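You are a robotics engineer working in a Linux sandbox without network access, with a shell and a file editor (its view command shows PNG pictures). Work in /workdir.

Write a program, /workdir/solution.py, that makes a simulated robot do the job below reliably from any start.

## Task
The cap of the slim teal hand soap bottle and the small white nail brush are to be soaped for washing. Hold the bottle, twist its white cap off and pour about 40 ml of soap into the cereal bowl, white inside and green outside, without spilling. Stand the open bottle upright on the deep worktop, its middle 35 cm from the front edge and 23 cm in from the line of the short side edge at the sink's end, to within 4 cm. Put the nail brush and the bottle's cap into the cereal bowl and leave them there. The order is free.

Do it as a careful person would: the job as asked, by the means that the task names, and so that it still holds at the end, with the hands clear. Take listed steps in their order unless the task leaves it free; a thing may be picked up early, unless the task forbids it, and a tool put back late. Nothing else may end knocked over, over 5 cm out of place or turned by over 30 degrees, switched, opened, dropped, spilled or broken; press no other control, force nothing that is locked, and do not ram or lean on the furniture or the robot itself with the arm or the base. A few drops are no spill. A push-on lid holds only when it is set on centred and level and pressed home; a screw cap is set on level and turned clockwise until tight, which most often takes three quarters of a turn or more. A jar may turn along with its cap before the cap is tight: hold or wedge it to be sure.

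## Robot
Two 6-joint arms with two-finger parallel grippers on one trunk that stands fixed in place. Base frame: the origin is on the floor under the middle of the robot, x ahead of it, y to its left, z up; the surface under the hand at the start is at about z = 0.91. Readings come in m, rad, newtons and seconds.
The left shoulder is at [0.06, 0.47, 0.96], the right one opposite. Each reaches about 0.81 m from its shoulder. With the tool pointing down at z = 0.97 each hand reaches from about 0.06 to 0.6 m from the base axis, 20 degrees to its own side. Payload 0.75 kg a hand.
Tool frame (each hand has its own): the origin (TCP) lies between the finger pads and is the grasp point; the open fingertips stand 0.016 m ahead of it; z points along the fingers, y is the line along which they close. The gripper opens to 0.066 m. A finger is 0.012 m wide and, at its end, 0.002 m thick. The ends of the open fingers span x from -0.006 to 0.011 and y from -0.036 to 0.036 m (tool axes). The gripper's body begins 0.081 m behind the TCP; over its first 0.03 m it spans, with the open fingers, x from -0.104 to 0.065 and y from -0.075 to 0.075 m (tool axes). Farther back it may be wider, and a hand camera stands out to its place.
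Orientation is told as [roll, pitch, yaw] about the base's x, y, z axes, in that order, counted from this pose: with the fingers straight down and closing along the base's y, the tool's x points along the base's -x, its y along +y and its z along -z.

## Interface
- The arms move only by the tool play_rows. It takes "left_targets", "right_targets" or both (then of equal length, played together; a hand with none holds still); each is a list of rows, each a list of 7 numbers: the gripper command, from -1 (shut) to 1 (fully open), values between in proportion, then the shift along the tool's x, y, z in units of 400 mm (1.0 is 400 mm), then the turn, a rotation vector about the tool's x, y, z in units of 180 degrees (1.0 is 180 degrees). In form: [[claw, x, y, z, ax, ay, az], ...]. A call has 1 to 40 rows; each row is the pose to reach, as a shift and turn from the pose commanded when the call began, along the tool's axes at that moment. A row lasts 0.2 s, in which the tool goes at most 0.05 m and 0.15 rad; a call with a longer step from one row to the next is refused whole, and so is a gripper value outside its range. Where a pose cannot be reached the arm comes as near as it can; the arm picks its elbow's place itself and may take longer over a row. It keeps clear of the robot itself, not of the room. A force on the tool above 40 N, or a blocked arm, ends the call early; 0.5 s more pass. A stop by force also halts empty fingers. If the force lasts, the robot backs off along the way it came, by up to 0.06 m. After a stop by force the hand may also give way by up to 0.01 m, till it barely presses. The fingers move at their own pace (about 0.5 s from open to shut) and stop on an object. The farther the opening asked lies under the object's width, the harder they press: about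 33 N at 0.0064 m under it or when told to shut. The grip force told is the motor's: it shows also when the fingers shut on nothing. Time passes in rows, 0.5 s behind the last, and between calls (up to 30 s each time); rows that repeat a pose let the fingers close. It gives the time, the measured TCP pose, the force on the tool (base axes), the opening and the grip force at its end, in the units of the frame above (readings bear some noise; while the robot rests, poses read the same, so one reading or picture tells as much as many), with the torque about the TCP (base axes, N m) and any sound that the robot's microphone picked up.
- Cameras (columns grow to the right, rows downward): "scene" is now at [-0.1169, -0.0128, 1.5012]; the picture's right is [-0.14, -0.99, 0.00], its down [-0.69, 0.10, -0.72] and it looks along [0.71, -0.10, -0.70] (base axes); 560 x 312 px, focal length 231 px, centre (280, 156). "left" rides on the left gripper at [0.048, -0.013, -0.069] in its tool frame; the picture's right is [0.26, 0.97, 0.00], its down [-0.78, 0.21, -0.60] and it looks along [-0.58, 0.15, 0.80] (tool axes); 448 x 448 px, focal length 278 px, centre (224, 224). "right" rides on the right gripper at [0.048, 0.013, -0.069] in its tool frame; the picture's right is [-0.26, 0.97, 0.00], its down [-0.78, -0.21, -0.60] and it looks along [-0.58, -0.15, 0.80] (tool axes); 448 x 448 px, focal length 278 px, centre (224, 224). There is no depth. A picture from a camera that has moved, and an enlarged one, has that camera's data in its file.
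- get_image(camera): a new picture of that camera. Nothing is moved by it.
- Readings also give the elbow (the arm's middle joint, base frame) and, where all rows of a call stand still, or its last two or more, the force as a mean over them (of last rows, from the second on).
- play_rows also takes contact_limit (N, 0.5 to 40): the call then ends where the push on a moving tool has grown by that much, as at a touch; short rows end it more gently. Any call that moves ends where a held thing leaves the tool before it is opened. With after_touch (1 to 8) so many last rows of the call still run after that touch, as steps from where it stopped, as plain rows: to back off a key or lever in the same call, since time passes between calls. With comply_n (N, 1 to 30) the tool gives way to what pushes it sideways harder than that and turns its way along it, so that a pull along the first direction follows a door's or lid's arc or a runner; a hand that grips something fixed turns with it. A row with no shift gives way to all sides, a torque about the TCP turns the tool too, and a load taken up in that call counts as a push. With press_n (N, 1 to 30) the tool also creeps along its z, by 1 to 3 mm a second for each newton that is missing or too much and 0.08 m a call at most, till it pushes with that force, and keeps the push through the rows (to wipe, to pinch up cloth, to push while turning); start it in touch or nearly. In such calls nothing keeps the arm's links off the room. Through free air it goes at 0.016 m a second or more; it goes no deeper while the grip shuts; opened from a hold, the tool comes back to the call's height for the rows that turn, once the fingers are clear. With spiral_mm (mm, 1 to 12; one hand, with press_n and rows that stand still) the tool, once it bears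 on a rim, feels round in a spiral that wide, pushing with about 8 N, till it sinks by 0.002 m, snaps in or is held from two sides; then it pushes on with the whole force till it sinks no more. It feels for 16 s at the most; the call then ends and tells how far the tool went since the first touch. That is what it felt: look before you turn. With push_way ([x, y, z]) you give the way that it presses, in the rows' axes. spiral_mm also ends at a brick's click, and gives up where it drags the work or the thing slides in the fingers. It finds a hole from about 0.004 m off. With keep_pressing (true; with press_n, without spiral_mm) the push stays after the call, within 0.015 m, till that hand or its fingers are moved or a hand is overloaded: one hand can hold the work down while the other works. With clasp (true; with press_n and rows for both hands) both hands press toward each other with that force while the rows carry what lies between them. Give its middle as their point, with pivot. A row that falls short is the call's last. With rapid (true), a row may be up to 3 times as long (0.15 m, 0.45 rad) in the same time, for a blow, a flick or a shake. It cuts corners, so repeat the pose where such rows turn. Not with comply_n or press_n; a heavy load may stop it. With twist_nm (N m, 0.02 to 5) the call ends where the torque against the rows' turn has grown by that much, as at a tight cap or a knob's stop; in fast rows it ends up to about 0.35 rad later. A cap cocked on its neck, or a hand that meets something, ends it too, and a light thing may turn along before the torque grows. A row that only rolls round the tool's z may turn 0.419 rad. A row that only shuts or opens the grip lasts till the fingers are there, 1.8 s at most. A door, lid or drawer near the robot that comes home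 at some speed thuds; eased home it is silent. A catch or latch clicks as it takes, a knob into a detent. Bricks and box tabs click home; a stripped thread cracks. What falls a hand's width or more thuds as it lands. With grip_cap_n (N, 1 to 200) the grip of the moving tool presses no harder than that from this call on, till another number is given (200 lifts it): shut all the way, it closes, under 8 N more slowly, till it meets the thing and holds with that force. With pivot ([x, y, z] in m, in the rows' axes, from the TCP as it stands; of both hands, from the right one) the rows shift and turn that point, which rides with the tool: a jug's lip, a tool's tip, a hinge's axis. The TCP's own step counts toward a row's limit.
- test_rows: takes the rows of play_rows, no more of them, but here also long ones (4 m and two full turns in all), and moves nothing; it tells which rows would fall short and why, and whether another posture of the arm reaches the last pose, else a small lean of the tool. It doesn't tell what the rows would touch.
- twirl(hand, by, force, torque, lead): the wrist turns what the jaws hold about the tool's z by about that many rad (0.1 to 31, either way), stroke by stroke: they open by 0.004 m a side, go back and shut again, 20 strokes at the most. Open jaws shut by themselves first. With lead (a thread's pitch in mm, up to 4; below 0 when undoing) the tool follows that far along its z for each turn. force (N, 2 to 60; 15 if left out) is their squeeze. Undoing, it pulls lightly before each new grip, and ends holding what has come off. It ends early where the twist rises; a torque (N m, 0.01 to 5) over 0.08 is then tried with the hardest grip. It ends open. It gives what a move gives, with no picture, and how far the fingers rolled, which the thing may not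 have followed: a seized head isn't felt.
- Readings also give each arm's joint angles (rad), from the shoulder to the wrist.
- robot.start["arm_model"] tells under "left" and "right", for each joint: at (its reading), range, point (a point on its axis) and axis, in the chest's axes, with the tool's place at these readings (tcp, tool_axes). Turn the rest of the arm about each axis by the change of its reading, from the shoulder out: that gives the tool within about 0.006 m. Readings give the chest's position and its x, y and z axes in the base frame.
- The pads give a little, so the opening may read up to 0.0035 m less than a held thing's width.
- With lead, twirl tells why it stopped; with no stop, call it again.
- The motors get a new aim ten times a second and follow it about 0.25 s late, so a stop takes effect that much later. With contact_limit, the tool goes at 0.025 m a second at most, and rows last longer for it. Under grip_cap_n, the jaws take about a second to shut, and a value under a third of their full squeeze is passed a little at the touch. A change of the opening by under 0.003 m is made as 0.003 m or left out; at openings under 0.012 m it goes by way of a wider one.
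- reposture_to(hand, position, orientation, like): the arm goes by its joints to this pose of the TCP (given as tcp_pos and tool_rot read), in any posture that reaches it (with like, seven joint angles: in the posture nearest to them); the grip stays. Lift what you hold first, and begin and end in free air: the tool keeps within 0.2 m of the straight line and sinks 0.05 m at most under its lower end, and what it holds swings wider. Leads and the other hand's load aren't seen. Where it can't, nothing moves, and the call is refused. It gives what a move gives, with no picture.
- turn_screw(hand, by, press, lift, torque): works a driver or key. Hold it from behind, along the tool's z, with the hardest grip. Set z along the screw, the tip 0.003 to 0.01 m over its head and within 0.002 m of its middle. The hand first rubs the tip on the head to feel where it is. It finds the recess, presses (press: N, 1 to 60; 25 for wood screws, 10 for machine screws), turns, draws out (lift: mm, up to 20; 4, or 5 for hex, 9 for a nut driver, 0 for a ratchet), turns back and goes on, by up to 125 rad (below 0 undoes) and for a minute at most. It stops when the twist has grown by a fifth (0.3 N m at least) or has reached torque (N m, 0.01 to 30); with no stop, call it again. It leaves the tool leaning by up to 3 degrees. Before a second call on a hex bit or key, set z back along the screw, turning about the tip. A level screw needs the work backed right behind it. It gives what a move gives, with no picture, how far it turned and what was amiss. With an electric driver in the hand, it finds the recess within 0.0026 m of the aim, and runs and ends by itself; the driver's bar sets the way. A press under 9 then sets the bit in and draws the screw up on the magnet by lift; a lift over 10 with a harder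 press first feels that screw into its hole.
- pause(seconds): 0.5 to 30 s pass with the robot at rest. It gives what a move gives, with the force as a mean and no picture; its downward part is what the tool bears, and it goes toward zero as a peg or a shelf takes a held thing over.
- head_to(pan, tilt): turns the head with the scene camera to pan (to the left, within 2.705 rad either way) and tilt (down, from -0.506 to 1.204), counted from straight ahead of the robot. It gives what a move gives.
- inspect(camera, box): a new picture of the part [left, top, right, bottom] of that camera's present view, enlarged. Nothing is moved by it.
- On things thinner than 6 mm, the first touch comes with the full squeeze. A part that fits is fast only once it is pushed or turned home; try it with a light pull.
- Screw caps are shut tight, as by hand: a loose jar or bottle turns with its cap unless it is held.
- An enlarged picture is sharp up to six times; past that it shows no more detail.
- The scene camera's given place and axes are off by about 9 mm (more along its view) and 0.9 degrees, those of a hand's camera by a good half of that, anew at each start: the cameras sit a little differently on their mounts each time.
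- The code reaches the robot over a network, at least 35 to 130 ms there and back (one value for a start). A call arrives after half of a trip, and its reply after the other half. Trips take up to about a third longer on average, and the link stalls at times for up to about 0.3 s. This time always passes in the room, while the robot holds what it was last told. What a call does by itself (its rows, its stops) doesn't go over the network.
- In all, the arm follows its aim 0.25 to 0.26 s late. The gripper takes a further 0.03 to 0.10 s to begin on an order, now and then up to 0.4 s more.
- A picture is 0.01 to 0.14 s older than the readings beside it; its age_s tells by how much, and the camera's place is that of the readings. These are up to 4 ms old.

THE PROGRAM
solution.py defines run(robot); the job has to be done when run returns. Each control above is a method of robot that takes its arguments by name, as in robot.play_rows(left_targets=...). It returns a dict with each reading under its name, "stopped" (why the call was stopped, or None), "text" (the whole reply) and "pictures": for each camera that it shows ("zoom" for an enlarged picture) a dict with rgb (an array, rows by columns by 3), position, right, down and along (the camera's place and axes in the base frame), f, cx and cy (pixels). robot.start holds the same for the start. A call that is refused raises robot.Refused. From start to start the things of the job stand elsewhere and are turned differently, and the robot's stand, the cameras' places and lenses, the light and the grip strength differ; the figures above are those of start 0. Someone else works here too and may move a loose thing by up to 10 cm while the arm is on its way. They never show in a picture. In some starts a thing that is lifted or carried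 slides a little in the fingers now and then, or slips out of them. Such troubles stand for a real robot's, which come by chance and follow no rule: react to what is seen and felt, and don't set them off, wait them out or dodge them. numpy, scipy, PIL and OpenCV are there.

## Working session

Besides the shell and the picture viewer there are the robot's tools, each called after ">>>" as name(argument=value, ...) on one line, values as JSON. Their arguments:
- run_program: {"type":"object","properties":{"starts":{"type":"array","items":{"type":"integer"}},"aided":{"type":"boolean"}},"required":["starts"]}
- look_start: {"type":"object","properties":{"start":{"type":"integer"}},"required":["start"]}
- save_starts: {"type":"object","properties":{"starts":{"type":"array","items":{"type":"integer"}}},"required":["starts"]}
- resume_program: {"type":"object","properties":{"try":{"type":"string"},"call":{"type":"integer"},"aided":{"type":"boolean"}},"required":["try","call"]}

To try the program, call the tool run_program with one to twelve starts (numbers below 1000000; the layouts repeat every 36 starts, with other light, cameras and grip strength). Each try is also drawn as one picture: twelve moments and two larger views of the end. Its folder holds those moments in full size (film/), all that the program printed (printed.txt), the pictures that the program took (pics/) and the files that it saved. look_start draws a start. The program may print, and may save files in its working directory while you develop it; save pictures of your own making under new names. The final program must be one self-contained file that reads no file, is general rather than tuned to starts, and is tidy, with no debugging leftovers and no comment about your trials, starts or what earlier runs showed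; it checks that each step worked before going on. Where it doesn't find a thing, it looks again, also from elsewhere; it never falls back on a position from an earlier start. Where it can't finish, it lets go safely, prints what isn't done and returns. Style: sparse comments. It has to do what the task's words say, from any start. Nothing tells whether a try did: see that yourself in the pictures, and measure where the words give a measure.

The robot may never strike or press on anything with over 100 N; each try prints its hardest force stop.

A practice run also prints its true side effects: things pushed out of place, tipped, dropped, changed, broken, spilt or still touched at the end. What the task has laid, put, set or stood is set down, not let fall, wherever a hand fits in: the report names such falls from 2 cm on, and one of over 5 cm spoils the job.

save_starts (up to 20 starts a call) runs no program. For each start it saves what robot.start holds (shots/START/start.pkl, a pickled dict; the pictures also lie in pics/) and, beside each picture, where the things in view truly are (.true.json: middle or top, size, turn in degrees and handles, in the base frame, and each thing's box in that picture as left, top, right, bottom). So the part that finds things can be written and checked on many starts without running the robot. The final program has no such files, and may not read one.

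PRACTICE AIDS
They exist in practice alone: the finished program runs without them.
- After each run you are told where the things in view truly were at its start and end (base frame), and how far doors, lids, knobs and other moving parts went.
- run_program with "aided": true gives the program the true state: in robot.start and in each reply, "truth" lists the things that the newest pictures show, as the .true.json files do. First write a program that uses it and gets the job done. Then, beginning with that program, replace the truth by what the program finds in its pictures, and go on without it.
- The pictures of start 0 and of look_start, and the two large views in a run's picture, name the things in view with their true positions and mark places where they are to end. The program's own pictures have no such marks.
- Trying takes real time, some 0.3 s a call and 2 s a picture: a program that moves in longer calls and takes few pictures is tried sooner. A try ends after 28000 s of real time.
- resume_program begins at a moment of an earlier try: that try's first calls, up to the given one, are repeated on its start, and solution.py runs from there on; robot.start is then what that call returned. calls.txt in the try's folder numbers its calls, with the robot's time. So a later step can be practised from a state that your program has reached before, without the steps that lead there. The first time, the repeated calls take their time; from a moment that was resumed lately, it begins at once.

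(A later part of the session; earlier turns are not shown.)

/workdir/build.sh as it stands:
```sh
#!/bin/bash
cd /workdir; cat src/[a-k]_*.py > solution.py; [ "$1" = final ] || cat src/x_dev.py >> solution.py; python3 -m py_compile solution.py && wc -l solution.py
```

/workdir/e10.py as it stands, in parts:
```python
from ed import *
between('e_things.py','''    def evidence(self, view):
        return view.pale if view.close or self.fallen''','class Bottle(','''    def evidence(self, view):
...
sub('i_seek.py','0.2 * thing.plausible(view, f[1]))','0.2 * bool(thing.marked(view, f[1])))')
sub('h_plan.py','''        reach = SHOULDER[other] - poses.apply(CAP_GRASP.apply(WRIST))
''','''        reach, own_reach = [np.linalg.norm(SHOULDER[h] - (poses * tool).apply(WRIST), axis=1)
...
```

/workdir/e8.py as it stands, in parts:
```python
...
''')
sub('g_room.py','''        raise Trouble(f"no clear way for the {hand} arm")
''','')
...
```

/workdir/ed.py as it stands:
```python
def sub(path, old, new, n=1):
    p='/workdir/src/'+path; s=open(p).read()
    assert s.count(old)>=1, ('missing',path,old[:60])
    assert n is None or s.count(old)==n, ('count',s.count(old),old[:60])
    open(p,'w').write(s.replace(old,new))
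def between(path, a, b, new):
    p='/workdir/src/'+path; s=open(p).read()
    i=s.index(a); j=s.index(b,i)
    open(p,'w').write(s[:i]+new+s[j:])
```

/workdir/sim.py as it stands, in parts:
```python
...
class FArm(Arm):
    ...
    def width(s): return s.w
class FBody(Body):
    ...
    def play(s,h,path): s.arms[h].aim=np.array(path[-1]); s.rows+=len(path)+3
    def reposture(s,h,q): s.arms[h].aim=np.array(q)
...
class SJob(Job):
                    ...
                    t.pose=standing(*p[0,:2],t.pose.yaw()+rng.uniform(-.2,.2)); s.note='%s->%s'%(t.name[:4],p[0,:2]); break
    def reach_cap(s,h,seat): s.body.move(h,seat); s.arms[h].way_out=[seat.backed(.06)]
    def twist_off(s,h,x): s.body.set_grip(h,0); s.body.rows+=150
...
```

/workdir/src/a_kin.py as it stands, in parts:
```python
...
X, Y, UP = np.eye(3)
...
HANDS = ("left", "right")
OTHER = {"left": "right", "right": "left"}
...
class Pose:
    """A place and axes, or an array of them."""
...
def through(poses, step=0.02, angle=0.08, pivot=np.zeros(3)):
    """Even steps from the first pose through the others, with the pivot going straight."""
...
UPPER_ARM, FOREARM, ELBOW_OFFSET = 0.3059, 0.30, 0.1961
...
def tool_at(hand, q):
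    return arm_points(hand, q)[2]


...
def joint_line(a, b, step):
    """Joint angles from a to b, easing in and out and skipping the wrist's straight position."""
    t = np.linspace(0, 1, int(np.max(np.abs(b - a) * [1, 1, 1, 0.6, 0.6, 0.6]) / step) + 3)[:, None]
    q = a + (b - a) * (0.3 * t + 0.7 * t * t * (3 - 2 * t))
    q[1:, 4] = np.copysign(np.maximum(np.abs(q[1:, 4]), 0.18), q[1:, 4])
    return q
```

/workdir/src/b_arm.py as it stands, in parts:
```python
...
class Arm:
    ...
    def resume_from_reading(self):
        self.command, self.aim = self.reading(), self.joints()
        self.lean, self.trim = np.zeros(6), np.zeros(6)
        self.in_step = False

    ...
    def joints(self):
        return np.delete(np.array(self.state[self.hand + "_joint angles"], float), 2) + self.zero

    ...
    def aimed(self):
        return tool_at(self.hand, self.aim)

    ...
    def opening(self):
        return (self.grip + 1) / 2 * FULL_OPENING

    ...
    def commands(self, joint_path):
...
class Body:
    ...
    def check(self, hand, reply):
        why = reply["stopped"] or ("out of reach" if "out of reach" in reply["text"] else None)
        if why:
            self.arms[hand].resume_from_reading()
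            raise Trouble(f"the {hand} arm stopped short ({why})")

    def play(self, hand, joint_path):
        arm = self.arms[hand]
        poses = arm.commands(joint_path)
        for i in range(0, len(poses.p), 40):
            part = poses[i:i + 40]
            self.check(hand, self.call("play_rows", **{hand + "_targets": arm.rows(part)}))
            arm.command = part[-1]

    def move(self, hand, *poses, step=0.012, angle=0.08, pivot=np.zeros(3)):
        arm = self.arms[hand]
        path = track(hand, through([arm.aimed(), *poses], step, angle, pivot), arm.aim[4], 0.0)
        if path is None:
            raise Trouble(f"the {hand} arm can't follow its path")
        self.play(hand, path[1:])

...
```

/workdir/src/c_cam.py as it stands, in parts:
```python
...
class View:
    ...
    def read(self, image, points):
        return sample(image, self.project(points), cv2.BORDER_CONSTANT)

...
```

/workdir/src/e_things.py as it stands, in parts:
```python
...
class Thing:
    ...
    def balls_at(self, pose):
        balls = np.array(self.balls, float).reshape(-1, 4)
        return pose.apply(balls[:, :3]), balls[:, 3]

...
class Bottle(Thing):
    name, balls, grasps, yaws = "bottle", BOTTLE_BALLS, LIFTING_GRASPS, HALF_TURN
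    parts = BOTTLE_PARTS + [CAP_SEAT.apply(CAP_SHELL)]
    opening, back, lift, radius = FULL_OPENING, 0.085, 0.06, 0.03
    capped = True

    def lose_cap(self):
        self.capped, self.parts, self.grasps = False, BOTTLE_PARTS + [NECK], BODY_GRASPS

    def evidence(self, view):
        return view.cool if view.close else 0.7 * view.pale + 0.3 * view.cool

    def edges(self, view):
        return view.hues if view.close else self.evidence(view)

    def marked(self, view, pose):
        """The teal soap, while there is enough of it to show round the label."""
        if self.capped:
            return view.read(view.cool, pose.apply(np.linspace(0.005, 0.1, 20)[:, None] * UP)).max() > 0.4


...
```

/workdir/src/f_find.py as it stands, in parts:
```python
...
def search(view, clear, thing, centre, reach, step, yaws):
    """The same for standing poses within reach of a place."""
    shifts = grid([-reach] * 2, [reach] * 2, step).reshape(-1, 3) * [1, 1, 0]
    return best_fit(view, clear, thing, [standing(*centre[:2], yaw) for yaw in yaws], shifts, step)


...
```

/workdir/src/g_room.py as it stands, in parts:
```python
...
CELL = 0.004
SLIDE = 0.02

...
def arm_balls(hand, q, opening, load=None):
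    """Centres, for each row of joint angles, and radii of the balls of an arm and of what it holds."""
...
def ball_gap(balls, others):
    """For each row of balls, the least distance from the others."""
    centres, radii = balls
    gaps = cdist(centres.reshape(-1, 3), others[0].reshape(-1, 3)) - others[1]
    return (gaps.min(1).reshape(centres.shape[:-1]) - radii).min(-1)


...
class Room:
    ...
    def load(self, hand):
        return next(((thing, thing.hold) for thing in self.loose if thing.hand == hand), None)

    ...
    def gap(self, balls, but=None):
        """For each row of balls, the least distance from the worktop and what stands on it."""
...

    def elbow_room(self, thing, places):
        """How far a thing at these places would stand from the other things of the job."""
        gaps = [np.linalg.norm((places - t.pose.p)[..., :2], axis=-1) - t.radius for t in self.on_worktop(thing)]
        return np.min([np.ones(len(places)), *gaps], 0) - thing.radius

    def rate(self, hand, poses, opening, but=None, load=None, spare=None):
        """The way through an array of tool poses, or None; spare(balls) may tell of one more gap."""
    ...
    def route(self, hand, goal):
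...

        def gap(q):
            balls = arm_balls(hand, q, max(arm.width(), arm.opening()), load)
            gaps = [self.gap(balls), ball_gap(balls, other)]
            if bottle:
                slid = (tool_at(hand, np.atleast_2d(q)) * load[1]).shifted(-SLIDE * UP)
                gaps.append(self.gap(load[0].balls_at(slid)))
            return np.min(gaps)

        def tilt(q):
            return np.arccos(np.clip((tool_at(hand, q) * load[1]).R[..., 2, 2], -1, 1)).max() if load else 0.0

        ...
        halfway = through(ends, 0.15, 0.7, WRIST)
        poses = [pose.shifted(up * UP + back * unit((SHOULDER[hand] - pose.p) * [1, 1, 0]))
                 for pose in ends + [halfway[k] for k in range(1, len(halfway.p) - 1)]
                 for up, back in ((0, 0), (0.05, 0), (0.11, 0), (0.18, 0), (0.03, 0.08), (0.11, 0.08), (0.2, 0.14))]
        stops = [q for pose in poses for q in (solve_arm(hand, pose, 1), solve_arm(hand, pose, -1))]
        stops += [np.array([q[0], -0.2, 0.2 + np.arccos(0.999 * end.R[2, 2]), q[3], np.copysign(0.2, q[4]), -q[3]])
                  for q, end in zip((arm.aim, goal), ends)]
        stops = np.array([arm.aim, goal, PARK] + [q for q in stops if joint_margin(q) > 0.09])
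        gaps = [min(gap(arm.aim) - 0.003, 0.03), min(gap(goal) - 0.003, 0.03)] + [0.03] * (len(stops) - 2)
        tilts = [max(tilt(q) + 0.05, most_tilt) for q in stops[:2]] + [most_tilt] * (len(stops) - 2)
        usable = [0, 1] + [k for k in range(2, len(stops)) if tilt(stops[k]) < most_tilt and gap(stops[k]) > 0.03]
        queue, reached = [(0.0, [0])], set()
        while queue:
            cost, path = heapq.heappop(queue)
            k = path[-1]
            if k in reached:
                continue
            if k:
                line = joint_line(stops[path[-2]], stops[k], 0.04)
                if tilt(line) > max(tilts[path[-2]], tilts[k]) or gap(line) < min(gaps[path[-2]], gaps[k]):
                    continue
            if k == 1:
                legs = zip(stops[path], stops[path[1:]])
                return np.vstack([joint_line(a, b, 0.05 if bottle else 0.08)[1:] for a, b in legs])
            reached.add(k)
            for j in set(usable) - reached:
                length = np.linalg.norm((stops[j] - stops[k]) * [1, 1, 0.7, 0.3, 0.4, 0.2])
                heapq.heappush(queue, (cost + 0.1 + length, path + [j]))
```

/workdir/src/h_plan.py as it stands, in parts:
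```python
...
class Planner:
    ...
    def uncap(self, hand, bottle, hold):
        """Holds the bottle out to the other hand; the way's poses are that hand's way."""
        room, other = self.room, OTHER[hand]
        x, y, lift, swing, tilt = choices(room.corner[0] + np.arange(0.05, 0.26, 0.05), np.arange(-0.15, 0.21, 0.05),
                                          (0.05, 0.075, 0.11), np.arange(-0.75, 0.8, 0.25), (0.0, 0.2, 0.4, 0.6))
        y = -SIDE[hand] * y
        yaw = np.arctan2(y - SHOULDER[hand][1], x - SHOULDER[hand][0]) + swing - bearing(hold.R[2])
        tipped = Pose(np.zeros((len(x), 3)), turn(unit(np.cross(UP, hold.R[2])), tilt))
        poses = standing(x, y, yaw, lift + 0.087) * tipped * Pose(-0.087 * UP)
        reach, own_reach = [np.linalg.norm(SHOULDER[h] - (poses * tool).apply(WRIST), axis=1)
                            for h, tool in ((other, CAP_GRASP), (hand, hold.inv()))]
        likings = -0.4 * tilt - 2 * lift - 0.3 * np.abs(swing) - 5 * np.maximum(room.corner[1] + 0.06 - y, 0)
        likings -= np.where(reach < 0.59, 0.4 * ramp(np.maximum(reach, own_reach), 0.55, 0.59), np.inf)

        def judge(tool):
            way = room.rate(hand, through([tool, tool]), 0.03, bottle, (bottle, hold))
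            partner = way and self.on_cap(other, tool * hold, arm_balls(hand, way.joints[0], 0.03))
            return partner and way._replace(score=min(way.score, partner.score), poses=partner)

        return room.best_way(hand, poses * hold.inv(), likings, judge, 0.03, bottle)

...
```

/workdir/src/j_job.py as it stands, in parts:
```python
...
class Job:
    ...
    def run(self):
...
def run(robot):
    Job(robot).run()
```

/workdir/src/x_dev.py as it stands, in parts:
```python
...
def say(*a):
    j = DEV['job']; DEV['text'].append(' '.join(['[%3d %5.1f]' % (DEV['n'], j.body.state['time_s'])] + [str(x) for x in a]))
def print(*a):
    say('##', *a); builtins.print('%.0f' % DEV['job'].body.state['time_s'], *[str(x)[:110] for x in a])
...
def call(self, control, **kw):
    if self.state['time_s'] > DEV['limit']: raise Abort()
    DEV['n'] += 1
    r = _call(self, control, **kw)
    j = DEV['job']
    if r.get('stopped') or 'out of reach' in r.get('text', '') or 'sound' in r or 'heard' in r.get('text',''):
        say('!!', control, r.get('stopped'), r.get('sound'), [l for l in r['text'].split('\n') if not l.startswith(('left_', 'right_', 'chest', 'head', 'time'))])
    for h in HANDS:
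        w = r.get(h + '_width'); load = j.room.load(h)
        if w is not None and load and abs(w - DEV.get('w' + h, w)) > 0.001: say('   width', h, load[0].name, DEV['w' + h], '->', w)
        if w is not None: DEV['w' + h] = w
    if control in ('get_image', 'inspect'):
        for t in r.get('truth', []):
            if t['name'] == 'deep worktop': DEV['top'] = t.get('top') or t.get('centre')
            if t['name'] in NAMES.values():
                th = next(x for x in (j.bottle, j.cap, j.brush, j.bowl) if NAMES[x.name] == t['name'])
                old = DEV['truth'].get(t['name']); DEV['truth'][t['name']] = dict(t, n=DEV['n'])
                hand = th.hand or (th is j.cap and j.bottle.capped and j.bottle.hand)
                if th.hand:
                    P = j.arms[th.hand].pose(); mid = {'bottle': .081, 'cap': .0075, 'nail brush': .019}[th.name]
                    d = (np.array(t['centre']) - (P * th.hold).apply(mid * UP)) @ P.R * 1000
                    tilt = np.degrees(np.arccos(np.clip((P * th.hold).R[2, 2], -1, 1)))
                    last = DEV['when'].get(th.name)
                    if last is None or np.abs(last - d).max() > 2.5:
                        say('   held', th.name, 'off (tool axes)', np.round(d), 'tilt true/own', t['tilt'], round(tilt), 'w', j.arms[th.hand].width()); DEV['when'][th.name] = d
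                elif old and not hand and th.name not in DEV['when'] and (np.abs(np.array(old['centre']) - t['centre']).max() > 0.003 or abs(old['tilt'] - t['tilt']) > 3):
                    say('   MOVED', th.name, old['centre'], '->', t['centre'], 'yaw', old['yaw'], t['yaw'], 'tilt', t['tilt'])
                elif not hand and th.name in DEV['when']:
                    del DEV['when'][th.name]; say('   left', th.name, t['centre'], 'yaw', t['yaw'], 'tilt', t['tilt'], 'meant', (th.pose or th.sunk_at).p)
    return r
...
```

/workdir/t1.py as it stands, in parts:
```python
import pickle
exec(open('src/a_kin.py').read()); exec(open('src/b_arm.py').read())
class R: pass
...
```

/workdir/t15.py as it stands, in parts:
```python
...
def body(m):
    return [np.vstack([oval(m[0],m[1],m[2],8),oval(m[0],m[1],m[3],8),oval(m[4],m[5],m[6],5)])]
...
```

```bash
cd /workdir; sed -n '295,306p;341,358p' runs/033_start62/calls.txt | tr '\n' ';'; echo; grep '!!' runs/033_start62/dev.txt | cut -c190-700; grep -c '!!' runs/0[23]*/dev.txt | grep -v ':0' | tr '\n' ' '; cat > t55.py <<'EOF'
import re,glob,numpy as np
rows=[]
for f in sorted(glob.glob('runs/02[2-9]_*/dev.txt'))+sorted(glob.glob('runs/03*/dev.txt')):
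    w0=None; acc=np.zeros(3); last=np.zeros(3); pend=False; pick=False
    for l in open(f):
        if '> pick bottle' in l: pick=True
        m=re.search(r'grip (\w+) 0.0 (\S+)',l)
        if m and pick: w0=float(m[2]); acc=np.zeros(3); pick=False; last=np.zeros(3)
        if 'has slid' in l: acc=acc+last; last=np.zeros(3)
        m=re.search(r'held bottle off \(tool axes\) \[(.*?)\] tilt true/own (\d+) (\d+) w (\S+)',l)
        if m and w0:
            last=np.array(m[1].split(),float); d=acc+last
            rows.append((w0*1000,(float(m[4])-w0)*1000,d[0]*.96+d[2]*.28,-d[0]*.28+d[2]*.96,f[5:16]))
R=np.array([r[:4] for r in rows]); print(len(R))
for lo,hi in ((0,27.2),(27.2,27.9),(27.9,28.8),(28.8,40)):
    S=R[(R[:,0]>=lo)&(R[:,0]<hi)]; print('w0',lo,hi,len(S))
    for a,b in ((-9,-1.9),(-1.9,-1.5),(-1.5,-1.1),(-1.1,-.7),(-.7,-.35),(-.35,-.15),(-.15,.15),(.15,9)):
        T=S[(S[:,1]>=a)&(S[:,1]<b)]
        if len(T): print('   dw',a,b,len(T),'down',np.round(np.percentile(T[:,2],[0,10,50,90,100])),'out',np.round(np.percentile(T[:,3],[0,50,100])))
EOF
python3 t55.py
```

```text
295 378.6 s play_rows;296 379.8 s play_rows;297 382.8 s play_rows;298 383.5 s play_rows;299 384.7 s play_rows;300 385.5 s reposture_to;301 385.6 s inspect;302 385.7 s inspect;303 385.9 s inspect;304 388.5 s play_rows;305 389.6 s play_rows;306 390.4 s reposture_to;341 439.8 s play_rows;342 447.6 s play_rows;343 448.4 s play_rows;344 449.2 s play_rows;345 449.9 s play_rows;346 450.7 s reposture_to;347 450.8 s inspect;348 450.9 s inspect;349 454.0 s play_rows;350 454.9 s play_rows;351 455.6 s play_rows;352 456.4 s reposture_to;353 456.4 s inspect;354 456.5 s inspect;355 459.7 s play_rows;356 460.4 s play_rows;357 461.5 s play_rows;358 462.3 s play_rows;
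e ["right joints allow a turn about the tool's z of: [5.76, -0.349]", 'stops so far: 1, the hardest at 40 N', 'stopped in row 1 (right hand): the force on the tool passed its limit at 40 N (the readings are from after the stop); the commanded pose is now the measured one']
e ["right joints allow a turn about the tool's z of: [5.76, -0.349]", 'stops so far: 2, the hardest at 40 N', 'stopped in row 1 (right hand): the force on the tool passed its limit at 40 N (the readings are from after the stop); the commanded pose is now the measured one']
e ["right joints allow a turn about the tool's z of: [5.76, -0.349]", 'stops so far: 3, the hardest at 40 N', 'stopped in row 1 (right hand): the force on the tool passed its limit at 40 N (the readings are from after the stop); the commanded pose is now the measured one']
e ["right joints allow a turn about the tool's z of: [5.76, -0.349]", 'stops so far: 4, the hardest at 40 N', 'stopped in row 1 (right hand): the force on the tool passed its limit at 40 N (the readings are from after the stop); the commanded pose is now the measured one']
runs/024_start11/dev.txt:1 runs/024_start2/dev.txt:1 runs/028_start47/dev.txt:1 runs/030_start30/dev.txt:1 runs/030_start37/dev.txt:2 runs/033_start62/dev.txt:4 552
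w0 0 27.2 13
   dw -1.9 -1.5 3 down [29. 29. 30. 30. 30.] out [-18. -17. -16.]
   dw -1.5 -1.1 2 down [29. 29. 30. 32. 32.] out [-16. -12.  -8.]
   dw -0.35 -0.15 1 down [2. 2. 2. 2. 2.] out [-1. -1. -1.]
   dw -0.15 0.15 7 down [-3. -3.  1.  3.  6.] out [-13.  -1.   7.]
w0 27.2 27.9 41
   dw -9 -1.9 1 down [6. 6. 6. 6. 6.] out [-2. -2. -2.]
   dw -1.5 -1.1 2 down [ 3.  4.  8. 12. 13.] out [-6. -1.  4.]
   dw -1.1 -0.7 4 down [-2. -2.  1.  4.  4.] out [-13.  -7.  -6.]
   dw -0.7 -0.35 2 down [2. 2. 3. 4. 4.] out [-12.  -8.  -5.]
   dw -0.35 -0.15 8 down [-0.  0.  2.  9. 11.] out [-7. -6.  3.]
   dw -0.15 0.15 23 down [-5. -2.  1.  4.  6.] out [-12.  -1.   7.]
   dw 0.15 9 1 down [2. 2. 2. 2. 2.] out [-1. -1. -1.]
w0 27.9 28.8 464
   dw -9 -1.9 34 down [-5.  1. 10. 30. 36.] out [-18.  -7.   8.]
   dw -1.9 -1.5 26 down [-5.  4. 21. 36. 45.] out [-21.  -2.   8.]
   dw -1.5 -1.1 27 down [-6.  3. 12. 23. 36.] out [-19.  -2.   6.]
   dw -1.1 -0.7 42 down [-9.  1. 10. 26. 49.] out [-12.  -0.   5.]
   dw -0.7 -0.35 85 down [-17.  -4.   2.  11.  58.] out [-15.  -4.   8.]
   dw -0.35 -0.15 65 down [-7. -3.  1.  5. 11.] out [-8.  1.  8.]
   dw -0.15 0.15 180 down [-7. -5. -1.  2. 10.] out [-12.  -1.  15.]
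   dw 0.15 9 5 down [-5. -4. -2. 19. 31.] out [-2.  1.  6.]
w0 28.8 40 34
   dw -0.7 -0.35 15 down [-9. -8. -3. -1. -0.] out [-6. -3. -2.]
   dw -0.35 -0.15 10 down [-10.  -9.  -3.   0.   1.] out [-5. -2.  2.]
   dw -0.15 0.15 9 down [-7. -7. -5. -3. -1.] out [-1.  2.  5.]
```

```bash
cd /workdir; cat > t56.py <<'EOF'
from sim import *
import sim
def one2(i):
    j=SJob(i,0); out=[]
    f=Job.fetch
    def go(hand,q):
        Job.go(j,hand,q)
        b=q[2]-ELBOW_OFFSET
        if b<0.75:
            import sys; fr=sys._getframe(1).f_code.co_name; out.append('%s:%s %.2f'%(fr[:6],hand[0],b))
    j.go=go; j.run(); return i,out
from multiprocessing import Pool
with Pool(2) as p:
    for i,o in p.imap(one2,[26,11,1,30,2,34,23,0,5]): builtins.print(i,*o)
EOF
export OMP_NUM_THREADS=1; python3 t56.py; grep -B3 '!!' runs/024_start11/dev.txt runs/028_start47/dev.txt runs/030_start30/dev.txt runs/030_start37/dev.txt | cut -c1-140; grep -A22 "> sink nail" runs/033_start69/dev.txt | cut -c1-150 | grep -i "moved\|left \|held\|rim"; grep MOVED runs/033_start69/dev.txt
```

```text
26 look_f:l 0.66 pick:l 0.70 pour:l 0.48 put_do:r 0.59 sink:l 0.29 sink:l 0.26
11 look_f:l 0.51 put_do:l 0.65 uncap:l 0.73 put_do:r 0.74 sink:r 0.57 sink:r 0.67
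1 look_f:r 0.49 put_do:l 0.39 pick:r 0.56
30 look_f:r 0.44 uncap:l 0.73 put_do:r 0.65 put_do:l 0.34 sink:r 0.43 sink:r 0.45
2 pour:l 0.51 sink:r 0.61 sink:r 0.37
34 sink:r 0.25 sink:r 0.49
23 look_f:l 0.71 pour:l 0.73 sink:r 0.40 sink:r 0.41
0 look_f:r 0.53 pick:r 0.72
5 uncap:l 0.73 put_do:r 0.57
runs/024_start11/dev.txt-[ 72  72.8]    grip left 0.0 0.0283 lag [ 1. -1. -0.]
runs/024_start11/dev.txt-[ 73  74.2] > put_down bottle 0.95
runs/024_start11/dev.txt-[ 75  77.3]    held bottle off (tool axes) [-0. -3. -0.] tilt true/own 8 7 w 0.0283
runs/024_start11/dev.txt:[ 76  79.0] !! play_rows stopped in row 6 (left hand): the force on the tool passed its limit at 40 N (the readings
--
runs/028_start47/dev.txt-[ 99 100.7]    grip left 0.0 0.0288 lag [-1. -1. -5.]
runs/028_start47/dev.txt-[100 102.2] > put_down bottle 0.95
runs/028_start47/dev.txt-[102 105.2]    held bottle off (tool axes) [-6. -5.  3.] tilt true/own 7 7 w 0.0288
runs/028_start47/dev.txt:[103 107.3] !! play_rows stopped in row 8 (left hand): the force on the tool passed its limit at 40 N (the readings
--
runs/030_start30/dev.txt-[112 129.7]    spot bowl head OK score 0.87 share 0.98 shift [ 0. -0.] err [11. -5.] yaw 0
runs/030_start30/dev.txt-[113 129.7]    spot nail brush head no score 0.47 share 0.58 shift [4. 1.] err [14. -8.] yaw 1
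runs/030_start30/dev.txt-[113 129.7] > pour
runs/030_start30/dev.txt:[115 133.8] !! play_rows stopped in row 4 (right hand): the force on the tool passed its limit at 40 N (the reading
--
runs/030_start37/dev.txt-[ 57  69.8]    grip right 0.066 0.0661 lag [0. 1. 6.]
runs/030_start37/dev.txt-[ 79  84.5]    grip right 0.0 0.0281 lag [1. 1. 1.]
runs/030_start37/dev.txt-[ 82  90.4]    held bottle off (tool axes) [-3. -3.  1.] tilt true/own 22 22 w 0.0281
runs/030_start37/dev.txt:[ 86  94.2] !! play_rows stopped in row 1 (right hand): the force on the tool passed its limit at 40 N (the reading
--
runs/030_start37/dev.txt-[115 134.9]    held cap off (tool axes) [-1.  1. -3.] tilt true/own 23 23 w 0.0255
runs/030_start37/dev.txt-[116 134.9]    spot nail brush head no score 0.45 share 0.59 shift [-1. -0.] err [-2.  0.] yaw 3
runs/030_start37/dev.txt-[116 134.9] > pour
runs/030_start37/dev.txt:[118 138.6] !! play_rows stopped in row 4 (right hand): the force on the tool passed its limit at 40 N (the reading
[259 344.9]    held nail brush off (tool axes) [8. 0. 6.] tilt true/own 49 29 w 0.0266
[259 344.9]    rim hand True share 0.92 err [-1.  1.] yaw 0
[266 352.9]    MOVED bowl [0.353, -0.188, 0.944] -> [0.358, -0.19, 0.944] yaw -111.0 -109.0 tilt 0
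[266 352.9]    left nail brush [0.352, -0.187, 0.948] yaw 148.0 tilt 21 meant [ 0.352 -0.187  0.917]
[266 352.9]    MOVED cap [0.367, -0.203, 0.925] -> [0.375, -0.204, 0.925] yaw -173.0 -174.0 tilt 0
[266 352.9]    MOVED bowl [0.353, -0.188, 0.944] -> [0.358, -0.19, 0.944] yaw -111.0 -109.0 tilt 0
[266 352.9]    MOVED cap [0.367, -0.203, 0.925] -> [0.375, -0.204, 0.925] yaw -173.0 -174.0 tilt 0
```

```bash
cd /workdir; cat > t57.py <<'EOF'
import re,glob,numpy as np
rows=[]
for f in sorted(glob.glob('runs/02[7-9]_*/dev.txt'))+sorted(glob.glob('runs/03*/dev.txt')):
    last=None; L=open(f).read().split('\n')
    for i,l in enumerate(L):
        m=re.search(r'held bottle off \(tool axes\) \[(.*?)\] tilt true/own (\d+) (\d+) w (\S+)',l)
        if m: last=np.array(m[1].split(),float)
        m=re.search(r'seat \[(.*?)\] deg (\S+) sure (\S+)',l)
        if m and last is not None:
            s=np.array(m[1].split(),float); rows.append((float(m[3]),np.hypot(*s[::2]),np.hypot(*last[::2]),np.hypot(*(s-last)[::2]),float(m[2]),'has slid' in L[i+1],f[5:16],l[:11]))
print(len(rows))
for lo,hi in ((0,.2),(.2,.33),(.33,.45),(.45,.55),(.55,1)):
    S=[r for r in rows if lo<=r[0]<hi]; print(lo,hi,len(S),'err pct',np.round(np.percentile([r[3] for r in S],[50,75,90,100])))
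for r in rows:
    if r[0]>.33 and (r[1]>12 or abs(r[4])>6): print('sure %.2f seen %.0f true %.0f err %.0f deg %.0f'%r[:5],*r[5:])
EOF
python3 t57.py
```

```text
180
0 0.2 2 err pct [ 7.  9. 10. 10.]
0.2 0.33 9 err pct [ 4.  7.  9. 13.]
0.33 0.45 31 err pct [ 7. 10. 13. 14.]
0.45 0.55 47 err pct [ 4.  6.  9. 16.]
0.55 1 91 err pct [ 4.  5.  7. 11.]
sure 0.68 seen 17 true 19 err 2 deg -8 True 027_start15 [126 154.4]
sure 0.62 seen 19 true 14 err 4 deg -4 True 027_start22 [112 146.7]
sure 0.63 seen 13 true 10 err 3 deg -3 False 027_start23 [ 78  96.3]
sure 0.56 seen 20 true 17 err 3 deg -1 False 027_start23 [118 162.7]
sure 0.68 seen 38 true 41 err 6 deg -1 True 028_start15 [ 86  92.4]
sure 0.40 seen 25 true 30 err 7 deg -4 True 028_start15 [140 143.2]
sure 0.36 seen 16 true 9 err 12 deg -9 True 028_start17 [163 170.2]
sure 0.46 seen 12 true 1 err 11 deg -2 False 028_start17 [213 222.2]
sure 0.50 seen 15 true 2 err 16 deg -1 False 028_start30 [ 75  84.1]
sure 0.40 seen 14 true 1 err 13 deg -2 False 028_start30 [141 183.2]
sure 0.40 seen 14 true 1 err 13 deg -2 False 028_start30 [158 206.0]
sure 0.40 seen 14 true 1 err 13 deg -2 False 028_start30 [173 228.1]
sure 0.38 seen 14 true 1 err 13 deg -2 False 028_start30 [191 250.6]
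sure 0.38 seen 14 true 1 err 13 deg -2 False 028_start30 [209 273.2]
sure 0.41 seen 16 true 1 err 14 deg -2 False 028_start30 [224 295.1]
sure 0.36 seen 13 true 4 err 10 deg -0 False 028_start35 [132 156.5]
sure 0.55 seen 14 true 3 err 11 deg -1 False 028_start35 [183 222.4]
sure 0.43 seen 12 true 10 err 3 deg -2 False 028_start43 [225 290.6]
sure 0.51 seen 18 true 14 err 8 deg -1 True 028_start57 [158 204.4]
sure 0.59 seen 15 true 13 err 3 deg -4 False 030_start37 [182 232.5]
sure 0.70 seen 18 true 16 err 3 deg -6 True 030_start39 [182 255.7]
sure 0.47 seen 19 true 13 err 8 deg -6 True 030_start49 [172 220.0]
sure 0.55 seen 13 true 10 err 11 deg -7 True 031_start52 [190 240.0]
sure 0.45 seen 14 true 0 err 14 deg 1 False 031_start54 [ 84  95.1]
sure 0.57 seen 14 true 9 err 5 deg -3 False 031_start54 [119 151.0]
sure 0.60 seen 26 true 16 err 11 deg -3 True 031_start54 [163 214.4]
sure 0.65 seen 19 true 21 err 3 deg -1 True 033_start53 [170 224.9]
sure 0.76 seen 40 true 36 err 4 deg -1 True 033_start60 [ 81  86.5]
sure 0.57 seen 13 true 6 err 7 deg -3 False 033_start61 [153 185.6]
sure 0.61 seen 13 true 8 err 5 deg -3 False 033_start61 [206 253.8]
sure 0.77 seen 43 true 46 err 3 deg -0 True 033_start62 [ 89  97.1]
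sure 0.76 seen 55 true 57 err 2 deg 2 True 033_start62 [127 145.2]
sure 0.53 seen 13 true 11 err 5 deg -2 False 033_start62 [256 328.8]
sure 0.61 seen 33 true 33 err 5 deg -10 True 033_start64 [109 121.6]
sure 0.60 seen 17 true 17 err 1 deg -3 True 033_start64 [192 224.8]
sure 0.60 seen 18 true 17 err 1 deg 0 False 033_start64 [203 240.9]
sure 0.59 seen 20 true 17 err 3 deg -1 True 033_start68 [138 163.8]
```

```bash
cd /workdir; for r in 033_start62 033_start60 028_start15; do echo == $r; sed -n '/> uncap/,/> sink/p' runs/$r/dev.txt | grep "held bottle\|width\|seat\|##\|> \|left bottle\|grip .* 0.0 " | cut -c1-110 | head -48; done
```

```text
== 033_start62
[ 52  62.8] > uncap
[ 53  62.8] > pick bottle left 
[ 83  85.0]    grip left 0.0 0.0281 lag [ 0.  1. -0.]
[ 89  97.1]    held bottle off (tool axes) [43. -1. 17.] tilt true/own 33 34 w 0.0273
[ 89  97.1]    seat [40. -0. 17.] deg -0 sure 0.77
[ 89  97.1] ## Trouble in unscrewing the cap: the bottle has slid in the fingers
[ 90  97.1]    held bottle off (tool axes) [ 3. -1.  0.] tilt true/own 33 34 w 0.0273
[ 91  97.1] > uncap
[ 91  97.1] > put_down bottle 0.96
[ 99 113.4]    left bottle [0.361, 0.012, 0.991] yaw -25.0 tilt 0 meant [0.363 0.012 0.91 ]
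[ 99 113.4]    MOVED cap [0.352, -0.015, 1.068] -> [0.361, 0.012, 1.068] yaw -89.0 -25.0 tilt 0
[ 99 113.4] > pick bottle left 
[120 132.6]    grip left 0.0 0.0282 lag [ 1. -1.  1.]
[127 145.2]    held bottle off (tool axes) [52. -2. 23.] tilt true/own 36 34 w 0.0277
[127 145.2]    seat [50.  0. 24.] deg 2 sure 0.76
[127 145.2] ## Trouble in unscrewing the cap: the bottle has slid in the fingers
[128 145.2]    held bottle off (tool axes) [ 2. -2. -1.] tilt true/own 36 36 w 0.0277
[129 145.2] > uncap
[129 145.2] > put_down bottle 0.96
[139 163.8]    left bottle [0.369, 0.013, 0.991] yaw -23.0 tilt 0 meant [0.363 0.012 0.91 ]
[139 163.8]    MOVED cap [0.352, -0.019, 1.053] -> [0.369, 0.013, 1.068] yaw -89.0 -23.0 tilt 0
[139 163.8] > pick bottle left 
[160 182.7]    grip left 0.0 0.0282 lag [ 1. -1.  0.]
[164 193.1]    held bottle off (tool axes) [ 7. -1. -1.] tilt true/own 33 35 w 0.0279
[164 193.1]    seat [4. 0. 0.] deg -1 sure 0.72
[175 207.6]    grip right 0.0 0.0254 lag [ 1.  0. -2.]
[181 218.4]    grip right 0.0 0.0251 lag [1. 1. 2.]
[188 229.4]    grip right 0.0 0.0253 lag [-1. -0. -0.]
[193 235.4] > pour
[196 246.7]    held bottle off (tool axes) [7. 3. 1.] tilt true/own 1 1 w 0.0279
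[200 255.2]    held bottle off (tool axes) [ 5. -0. -0.] tilt true/own 1 0 w 0.0279
[201 255.2]    seat [ 6. -0.  4.] deg -2 sure 0.45
[224 288.2]    held bottle off (tool axes) [11.  2.  1.] tilt true/own 79 79 w 0.0275
[248 324.0]    held bottle off (tool axes) [11. -1.  1.] tilt true/own 1 1 w 0.0274
[249 324.0] > stand_bottle
[249 324.0] > put_down bottle 1.00
[256 328.8]    seat [12.  0.  6.] deg -2 sure 0.53
[265 343.1]    left bottle [0.655, 0.147, 0.991] yaw -60.0 tilt 0 meant [0.653 0.147 0.91 ]
[268 343.1] > sink cap
== 033_start60
[ 52  60.9] > uncap
[ 53  60.9] > pick bottle right 
[ 75  78.6]    grip right 0.0 0.0281 lag [-1. -0. -2.]
[ 76  80.4]    width right bottle 0.0281 -> 0.0269
[ 78  84.7]    held bottle off (tool axes) [33.  6. 15.] tilt true/own 19 22 w 0.0269
[ 81  86.5]    seat [36. -0. 18.] deg -1 sure 0.76
[ 81  86.5] ## Trouble in unscrewing the cap: the bottle has slid in the fingers
[ 82  86.5]    held bottle off (tool axes) [-3.  5. -3.] tilt true/own 21 22 w 0.0269
[ 83  86.5] > uncap
[ 83  86.5] > put_down bottle 0.95
[ 88  94.6]    held bottle off (tool axes) [-3.  4. -6.] tilt true/own 1 0 w 0.0269
[ 97 104.8]    left bottle [0.36, 0.138, 0.991] yaw 41.0 tilt 0 meant [0.363 0.136 0.91 ]
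[ 97 104.8]    MOVED cap [0.355, 0.136, 1.129] -> [0.36, 0.138, 1.068] yaw 41.0 41.0 tilt 0
[ 97 104.8] > pick bottle right 
[123 125.2]    grip right 0.0 0.0283 lag [ 1. -0. -4.]
[126 132.4]    held bottle off (tool axes) [-2.  6. -3.] tilt true/own 24 24 w 0.0281
[132 137.0]    seat [ 1. -0.  2.] deg -0 sure 0.41
[148 154.5]    grip left 0.0 0.025 lag [ 1.  0. -1.]
[152 164.0]    grip left 0.0 0.0254 lag [0. 1. 1.]
[157 173.4]    grip left 0.0 0.0252 lag [ 0. -2. -1.]
[162 179.6] > pour
[165 188.1]    held bottle off (tool axes) [ 2.  2. -8.] tilt true/own 2 0 w 0.0278
[169 195.4]    held bottle off (tool axes) [ 2.  4. -5.] tilt true/own 2 0 w 0.0278
[170 195.4]    seat [ 5.  0. -2.] deg -2 sure 0.54
[172 198.2]    held bottle off (tool axes) [-2.  2. -6.] tilt true/own 46 45 w 0.0278
[185 216.7]    held bottle off (tool axes) [-3. -0. -6.] tilt true/own 73 72 w 0.0278
[209 252.1]    held bottle off (tool axes) [ 1.  5. -5.] tilt true/own 3 1 w 0.0278
[210 252.1] > stand_bottle
[210 252.1] > put_down bottle 1.00
[214 265.2]    held bottle off (tool axes) [  3.   1. -11.] tilt true/own 4 0 w 0.0269
[225 280.5]    left bottle [0.648, -0.146, 0.991] yaw -12.0 tilt 0 meant [ 0.653 -0.149  0.91 ]
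[228 280.5] > sink cap
== 028_start15
[ 49  59.6] > uncap
[ 50  59.6] > pick bottle right 
[ 79  80.1]    grip right 0.0 0.0285 lag [-0. -1. -2.]
[ 80  81.5]    width right bottle 0.0285 -> 0.0269
[ 86  92.4]    held bottle off (tool axes) [38.  1. 16.] tilt true/own 11 12 w 0.0269
[ 86  92.4]    seat [33.  0. 19.] deg -1 sure 0.68
[ 86  92.4] ## Trouble in unscrewing the cap: the bottle has slid in the fingers
[ 87  92.4]    held bottle off (tool axes) [ 5.  1. -3.] tilt true/own 11 11 w 0.0269
[ 88  92.4] > uncap
[ 88  92.4] > put_down bottle 0.96
[ 92  96.9] ## Trouble in unscrewing the cap: the nail brush has been moved
[ 95  98.9] > uncap
[ 95  98.9] > put_down bottle 0.92
[101 104.2]    seat [-1.  0. -0.] deg 0 sure 0.66
[109 113.7]    left bottle [0.314, 0.187, 0.991] yaw 88.0 tilt 0 meant [0.314 0.191 0.91 ]
[109 113.7]    MOVED cap [0.31, 0.187, 1.128] -> [0.314, 0.187, 1.068] yaw 88.0 88.0 tilt 0
[109 113.7] > pick bottle right 
[133 132.9]    grip right 0.0 0.0265 lag [-0.  1. -0.]
[134 134.8]    width right bottle 0.0265 -> 0.025
[140 143.2]    held bottle off (tool axes) [30.  2.  0.] tilt true/own 22 23 w 0.025
[140 143.2]    seat [25. -0.  5.] deg -4 sure 0.40
[140 143.2] ## Trouble in unscrewing the cap: the bottle has slid in the fingers
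[141 143.2]    held bottle off (tool axes) [ 5.  2. -6.] tilt true/own 22 19 w 0.025
[142 143.2] > uncap
[146 148.9]    seat [-3. -0. -1.] deg 0 sure 0.48
[158 163.6]    grip left 0.0 0.0257 lag [-0. -1. -2.]
[162 172.2]    grip left 0.0 0.0257 lag [-0. -1.  1.]
[167 181.6]    grip left 0.0 0.0257 lag [-0. -1.  1.]
[172 187.5] > pour
[175 196.9]    held bottle off (tool axes) [ 4. -4. -8.] tilt true/own 1 0 w 0.0246
[179 205.2]    held bottle off (tool axes) [ 4.  0. -9.] tilt true/own 2 1 w 0.0246
[180 205.2]    seat [ 3.  0. -7.] deg 0 sure 0.62
[218 258.4] > stand_bottle
[218 258.4] > put_down bottle 1.00
[227 277.8]    held bottle off (tool axes) [ 2. -3. -7.] tilt true/own 1 0 w 0.0246
[239 294.9]    left bottle [0.596, -0.094, 0.991] yaw -15.0 tilt 0 meant [ 0.604 -0.094  0.91 ]
[242 294.9] > sink cap
```

```bash
cd /workdir; cat > /tmp/e.py <<'EOF'
import sys; sys.path.insert(0,'/workdir')
from ed import *
sub('g_room.py','SLIDE = 0.02','SLIDE = 0.06')
sub('g_room.py','''    def elbow_room(self''','''    def slid_gap(self, bottle, poses):
        """The same for a held bottle, were it to slide down to its shoulder in the fingers."""
        return self.gap(bottle.balls_at(poses * Pose(-SLIDE * UP)), bottle)

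    def elbow_room(self''')
between('g_room.py','''        def gap(q):
''','''        def tilt(q)''','''        def gaps(q):
            balls = arm_balls(hand, q, max(arm.width(), arm.opening()), load)
            slid = self.slid_gap(load[0], tool_at(hand, np.atleast_2d(q)) * load[1]) if bottle else 1.0
            return np.array([np.min([self.gap(balls), ball_gap(balls, other)]), np.min(slid)])

''')
between('g_room.py','''        gaps = [min(gap(arm.aim)''','''        queue, reached''','''        least = [np.minimum(gaps(q) - 0.003, CLEARANCES) for q in stops[:2]] + [CLEARANCES] * (len(stops) - 2)
        tilts = [max(tilt(q) + 0.05, most_tilt) for q in stops[:2]] + [most_tilt] * (len(stops) - 2)
        usable = [k for k, q in enumerate(stops) if k < 2 or tilt(q) < most_tilt and all(gaps(q) > CLEARANCES)]
''')
sub('g_room.py','''                line = joint_line(stops[path[-2]], stops[k], 0.04)
                if tilt(line) > max(tilts[path[-2]], tilts[k]) or gap(line) < min(gaps[path[-2]], gaps[k]):
''','''                j = path[-2]
                line = joint_line(stops[j], stops[k], 0.04)
                if tilt(line) > max(tilts[j], tilts[k]) or any(gaps(line) < np.minimum(least[j], least[k])):
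''')
sub('g_room.py','SLIDE = 0.06\n','SLIDE = 0.06\nCLEARANCES = np.array([0.03, 0.008])\n')
sub('e_things.py','FULL_OPENING, 0.085, 0.06, 0.03','FULL_OPENING, 0.085, 0.072, 0.03')
sub('h_plan.py','(0.05, 0.075, 0.11), np.arange','(0.065, 0.085, 0.12), np.arange')
sub('h_plan.py','''            way = room.rate(hand, through([tool, tool]), 0.03, bottle, (bottle, hold))
            partner''','''            way = room.rate(hand, through([tool, tool]), 0.03, bottle, (bottle, hold),
                            lambda balls: room.slid_gap(bottle, through([tool, tool]) * hold) + 0.012)
            partner''')
between('b_arm.py','''    def play(self, hand, joint_path):''','''    def move(self''','''    def play(self, hand, joint_path, restarts=3):
        """With the elbow nearly straight, friction alone can read as a force that stops the arm."""
        arm = self.arms[hand]
        poses = arm.commands(joint_path)
        for i in range(0, len(poses.p), 40):
            part = poses[i:i + 40]
            reply = self.call("play_rows", **{hand + "_targets": arm.rows(part)})
            if restarts and "force" in (reply["stopped"] or "") and arm.joints()[2] - ELBOW_OFFSET < 0.7:
                rest = joint_path[np.argmin(np.abs(joint_path - arm.joints()).max(1)):]
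                arm.resume_from_reading()
                self.reposture(hand, rest[0])
                return self.play(hand, rest, restarts - 1)
            self.check(hand, reply)
            arm.command = part[-1]

''')
sub('x_dev.py',"say('!!', control,","say('!!', [np.round(j.arms[h].joints(), 2) for h in HANDS], control,")
EOF
python3 /tmp/e.py; ./build.sh; awk 'length>120{print FILENAME": "FNR": "length}' src/[a-k]_*
python3 - <<'EOF'
s=open('/workdir/sim.py').read()
s=s.replace("    def reach_cap(s,h,seat): s.body.move","    def reach_cap(s,h,seat): o=s.arms[OTHER[h]]; s.log.append('U e%.2f/%.2f sg%.0f'%(o.aim[2]-ELBOW_OFFSET,s.arms[h].aim[2]-ELBOW_OFFSET,1000*s.room.slid_gap(s.bottle,through([o.aimed()]*2)*s.bottle.hold).min())); s.body.move")
open('/workdir/sim.py','w').write(s)
EOF
export OMP_NUM_THREADS=1; cp sim01.txt sim01_old.txt; timeout 570 python3 sim.py 0,1 > sim01.txt; cut -c1-4 sim01.txt | sort | uniq -c; grep -v '^ok' sim01.txt | cut -c1-300; grep -o "U e[^ ]* sg[-0-9]*" sim01.txt | head -36 | tr '\n' ';'
```

```text
2238 solution.py
      2 FAIL
     70 ok  
FAIL  2/1 bowl->[ 0.66 -0.04] cpu15 t323 looks36 off20 | L+bo1.0 -bo0.9 R+bo1.0 rpour0.6 U e0.91/1.00 sg21 rpour0.6 -bo0.9 [putting the cap in the bowl: no hand has a way to finish with the cap] [putting the cap in the bowl: no hand has a way to finish with the cap] R+bo1.0 -bo1.0 R+bo1.0 rto_g-0.6 
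FAIL 26/1 bowl->[0.69 0.  ] cpu14 t171 looks13 off0 | L+bo1.0 lpour-0.3 U e1.17/0.78 sg21 lpour-0.3 -bo1.0 [putting the cap in the bowl: no hand has a way to finish with the cap] [putting the cap in the bowl: no hand has a way to finish with the cap] [putting the nail brush in the bowl: no hand has 
U e0.91/1.00 sg21;U e0.91/1.00 sg21;U e1.18/0.81 sg21;U e1.04/0.74 sg10;U e1.04/0.74 sg10;U e0.87/0.62 sg10;U e0.91/1.00 sg21;U e1.02/0.76 sg21;U e1.11/0.68 sg12;U e1.04/0.74 sg10;U e1.05/0.81 sg16;U e1.02/0.76 sg21;U e1.02/0.76 sg21;U e0.87/0.62 sg10;U e0.95/0.62 sg20;U e1.04/0.74 sg10;U e1.02/0.76 sg21;U e1.04/0.74 sg10;U e1.04/0.74 sg10;U e0.91/1.00 sg21;U e1.04/0.74 sg10;U e1.39/0.51 sg21;U e0.91/1.00 sg21;U e1.18/0.81 sg21;U e0.87/0.62 sg10;U e1.18/0.81 sg21;U e1.07/0.78 sg21;U e1.18/0.81 sg21;U e0.74/0.69 sg13;U e1.02/0.76 sg21;U e0.87/0.62 sg10;U e1.04/0.74 sg10;U e0.91/1.00 sg21;U e1.04/0.74 sg10;U e1.18/0.81 sg21;U e1.18/0.81 sg21;
```

```bash
cd /workdir; ls; wc -l src/*; cat build.sh
```

```text
__pycache__
br.pkl
build.sh
cal9.pkl
dev.py
e10.py
e2.py
e3.py
e4.py
e5.py
e6.py
e7.py
e8.py
e9.py
ed.py
exp1.py
hb.pkl
held22.pkl
lay.py
layouts.pkl
lg.py
lst.py
lst2.py
mont.py
off.pkl
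old
pics
runs
sc.pkl
shots
sim.py
sim0.txt
sim01.txt
sim01_old.txt
sim1.txt
solution.py
src
start0
t1.py
t10.py
t11.py
t12.py
t13.py
t14.py
t15.py
t16.py
t17.py
t18.py
t19.py
t2.py
t20.py
t21.py
t22.py
t23.py
t24.py
t25.py
t26.py
t27.py
t28.py
t29.py
t3.py
t30.py
t31.py
t32.py
t33.py
t34.py
t35.py
t36.py
t37.py
t38.py
t39.py
t4.py
t40.py
t41.py
t42.py
t43.py
t44.py
t45.py
t46.py
t47.py
t48.py
t49.py
t5.py
t50.py
t51.py
t52.py
t53.py
t54.py
t55.py
t56.py
t57.py
t6.py
t7.py
t8.py
t9.py
v
   194 src/a_kin.py
   154 src/b_arm.py
   203 src/c_cam.py
    38 src/d_cal.py
   166 src/e_things.py
   202 src/f_find.py
   195 src/g_room.py
   219 src/h_plan.py
   138 src/i_seek.py
   586 src/j_job.py
   143 src/x_dev.py
  2238 total
#!/bin/bash
cd /workdir; cat src/[a-k]_*.py > solution.py; [ "$1" = final ] || cat src/x_dev.py >> solution.py; python3 -m py_compile solution.py && wc -l solution.py
```

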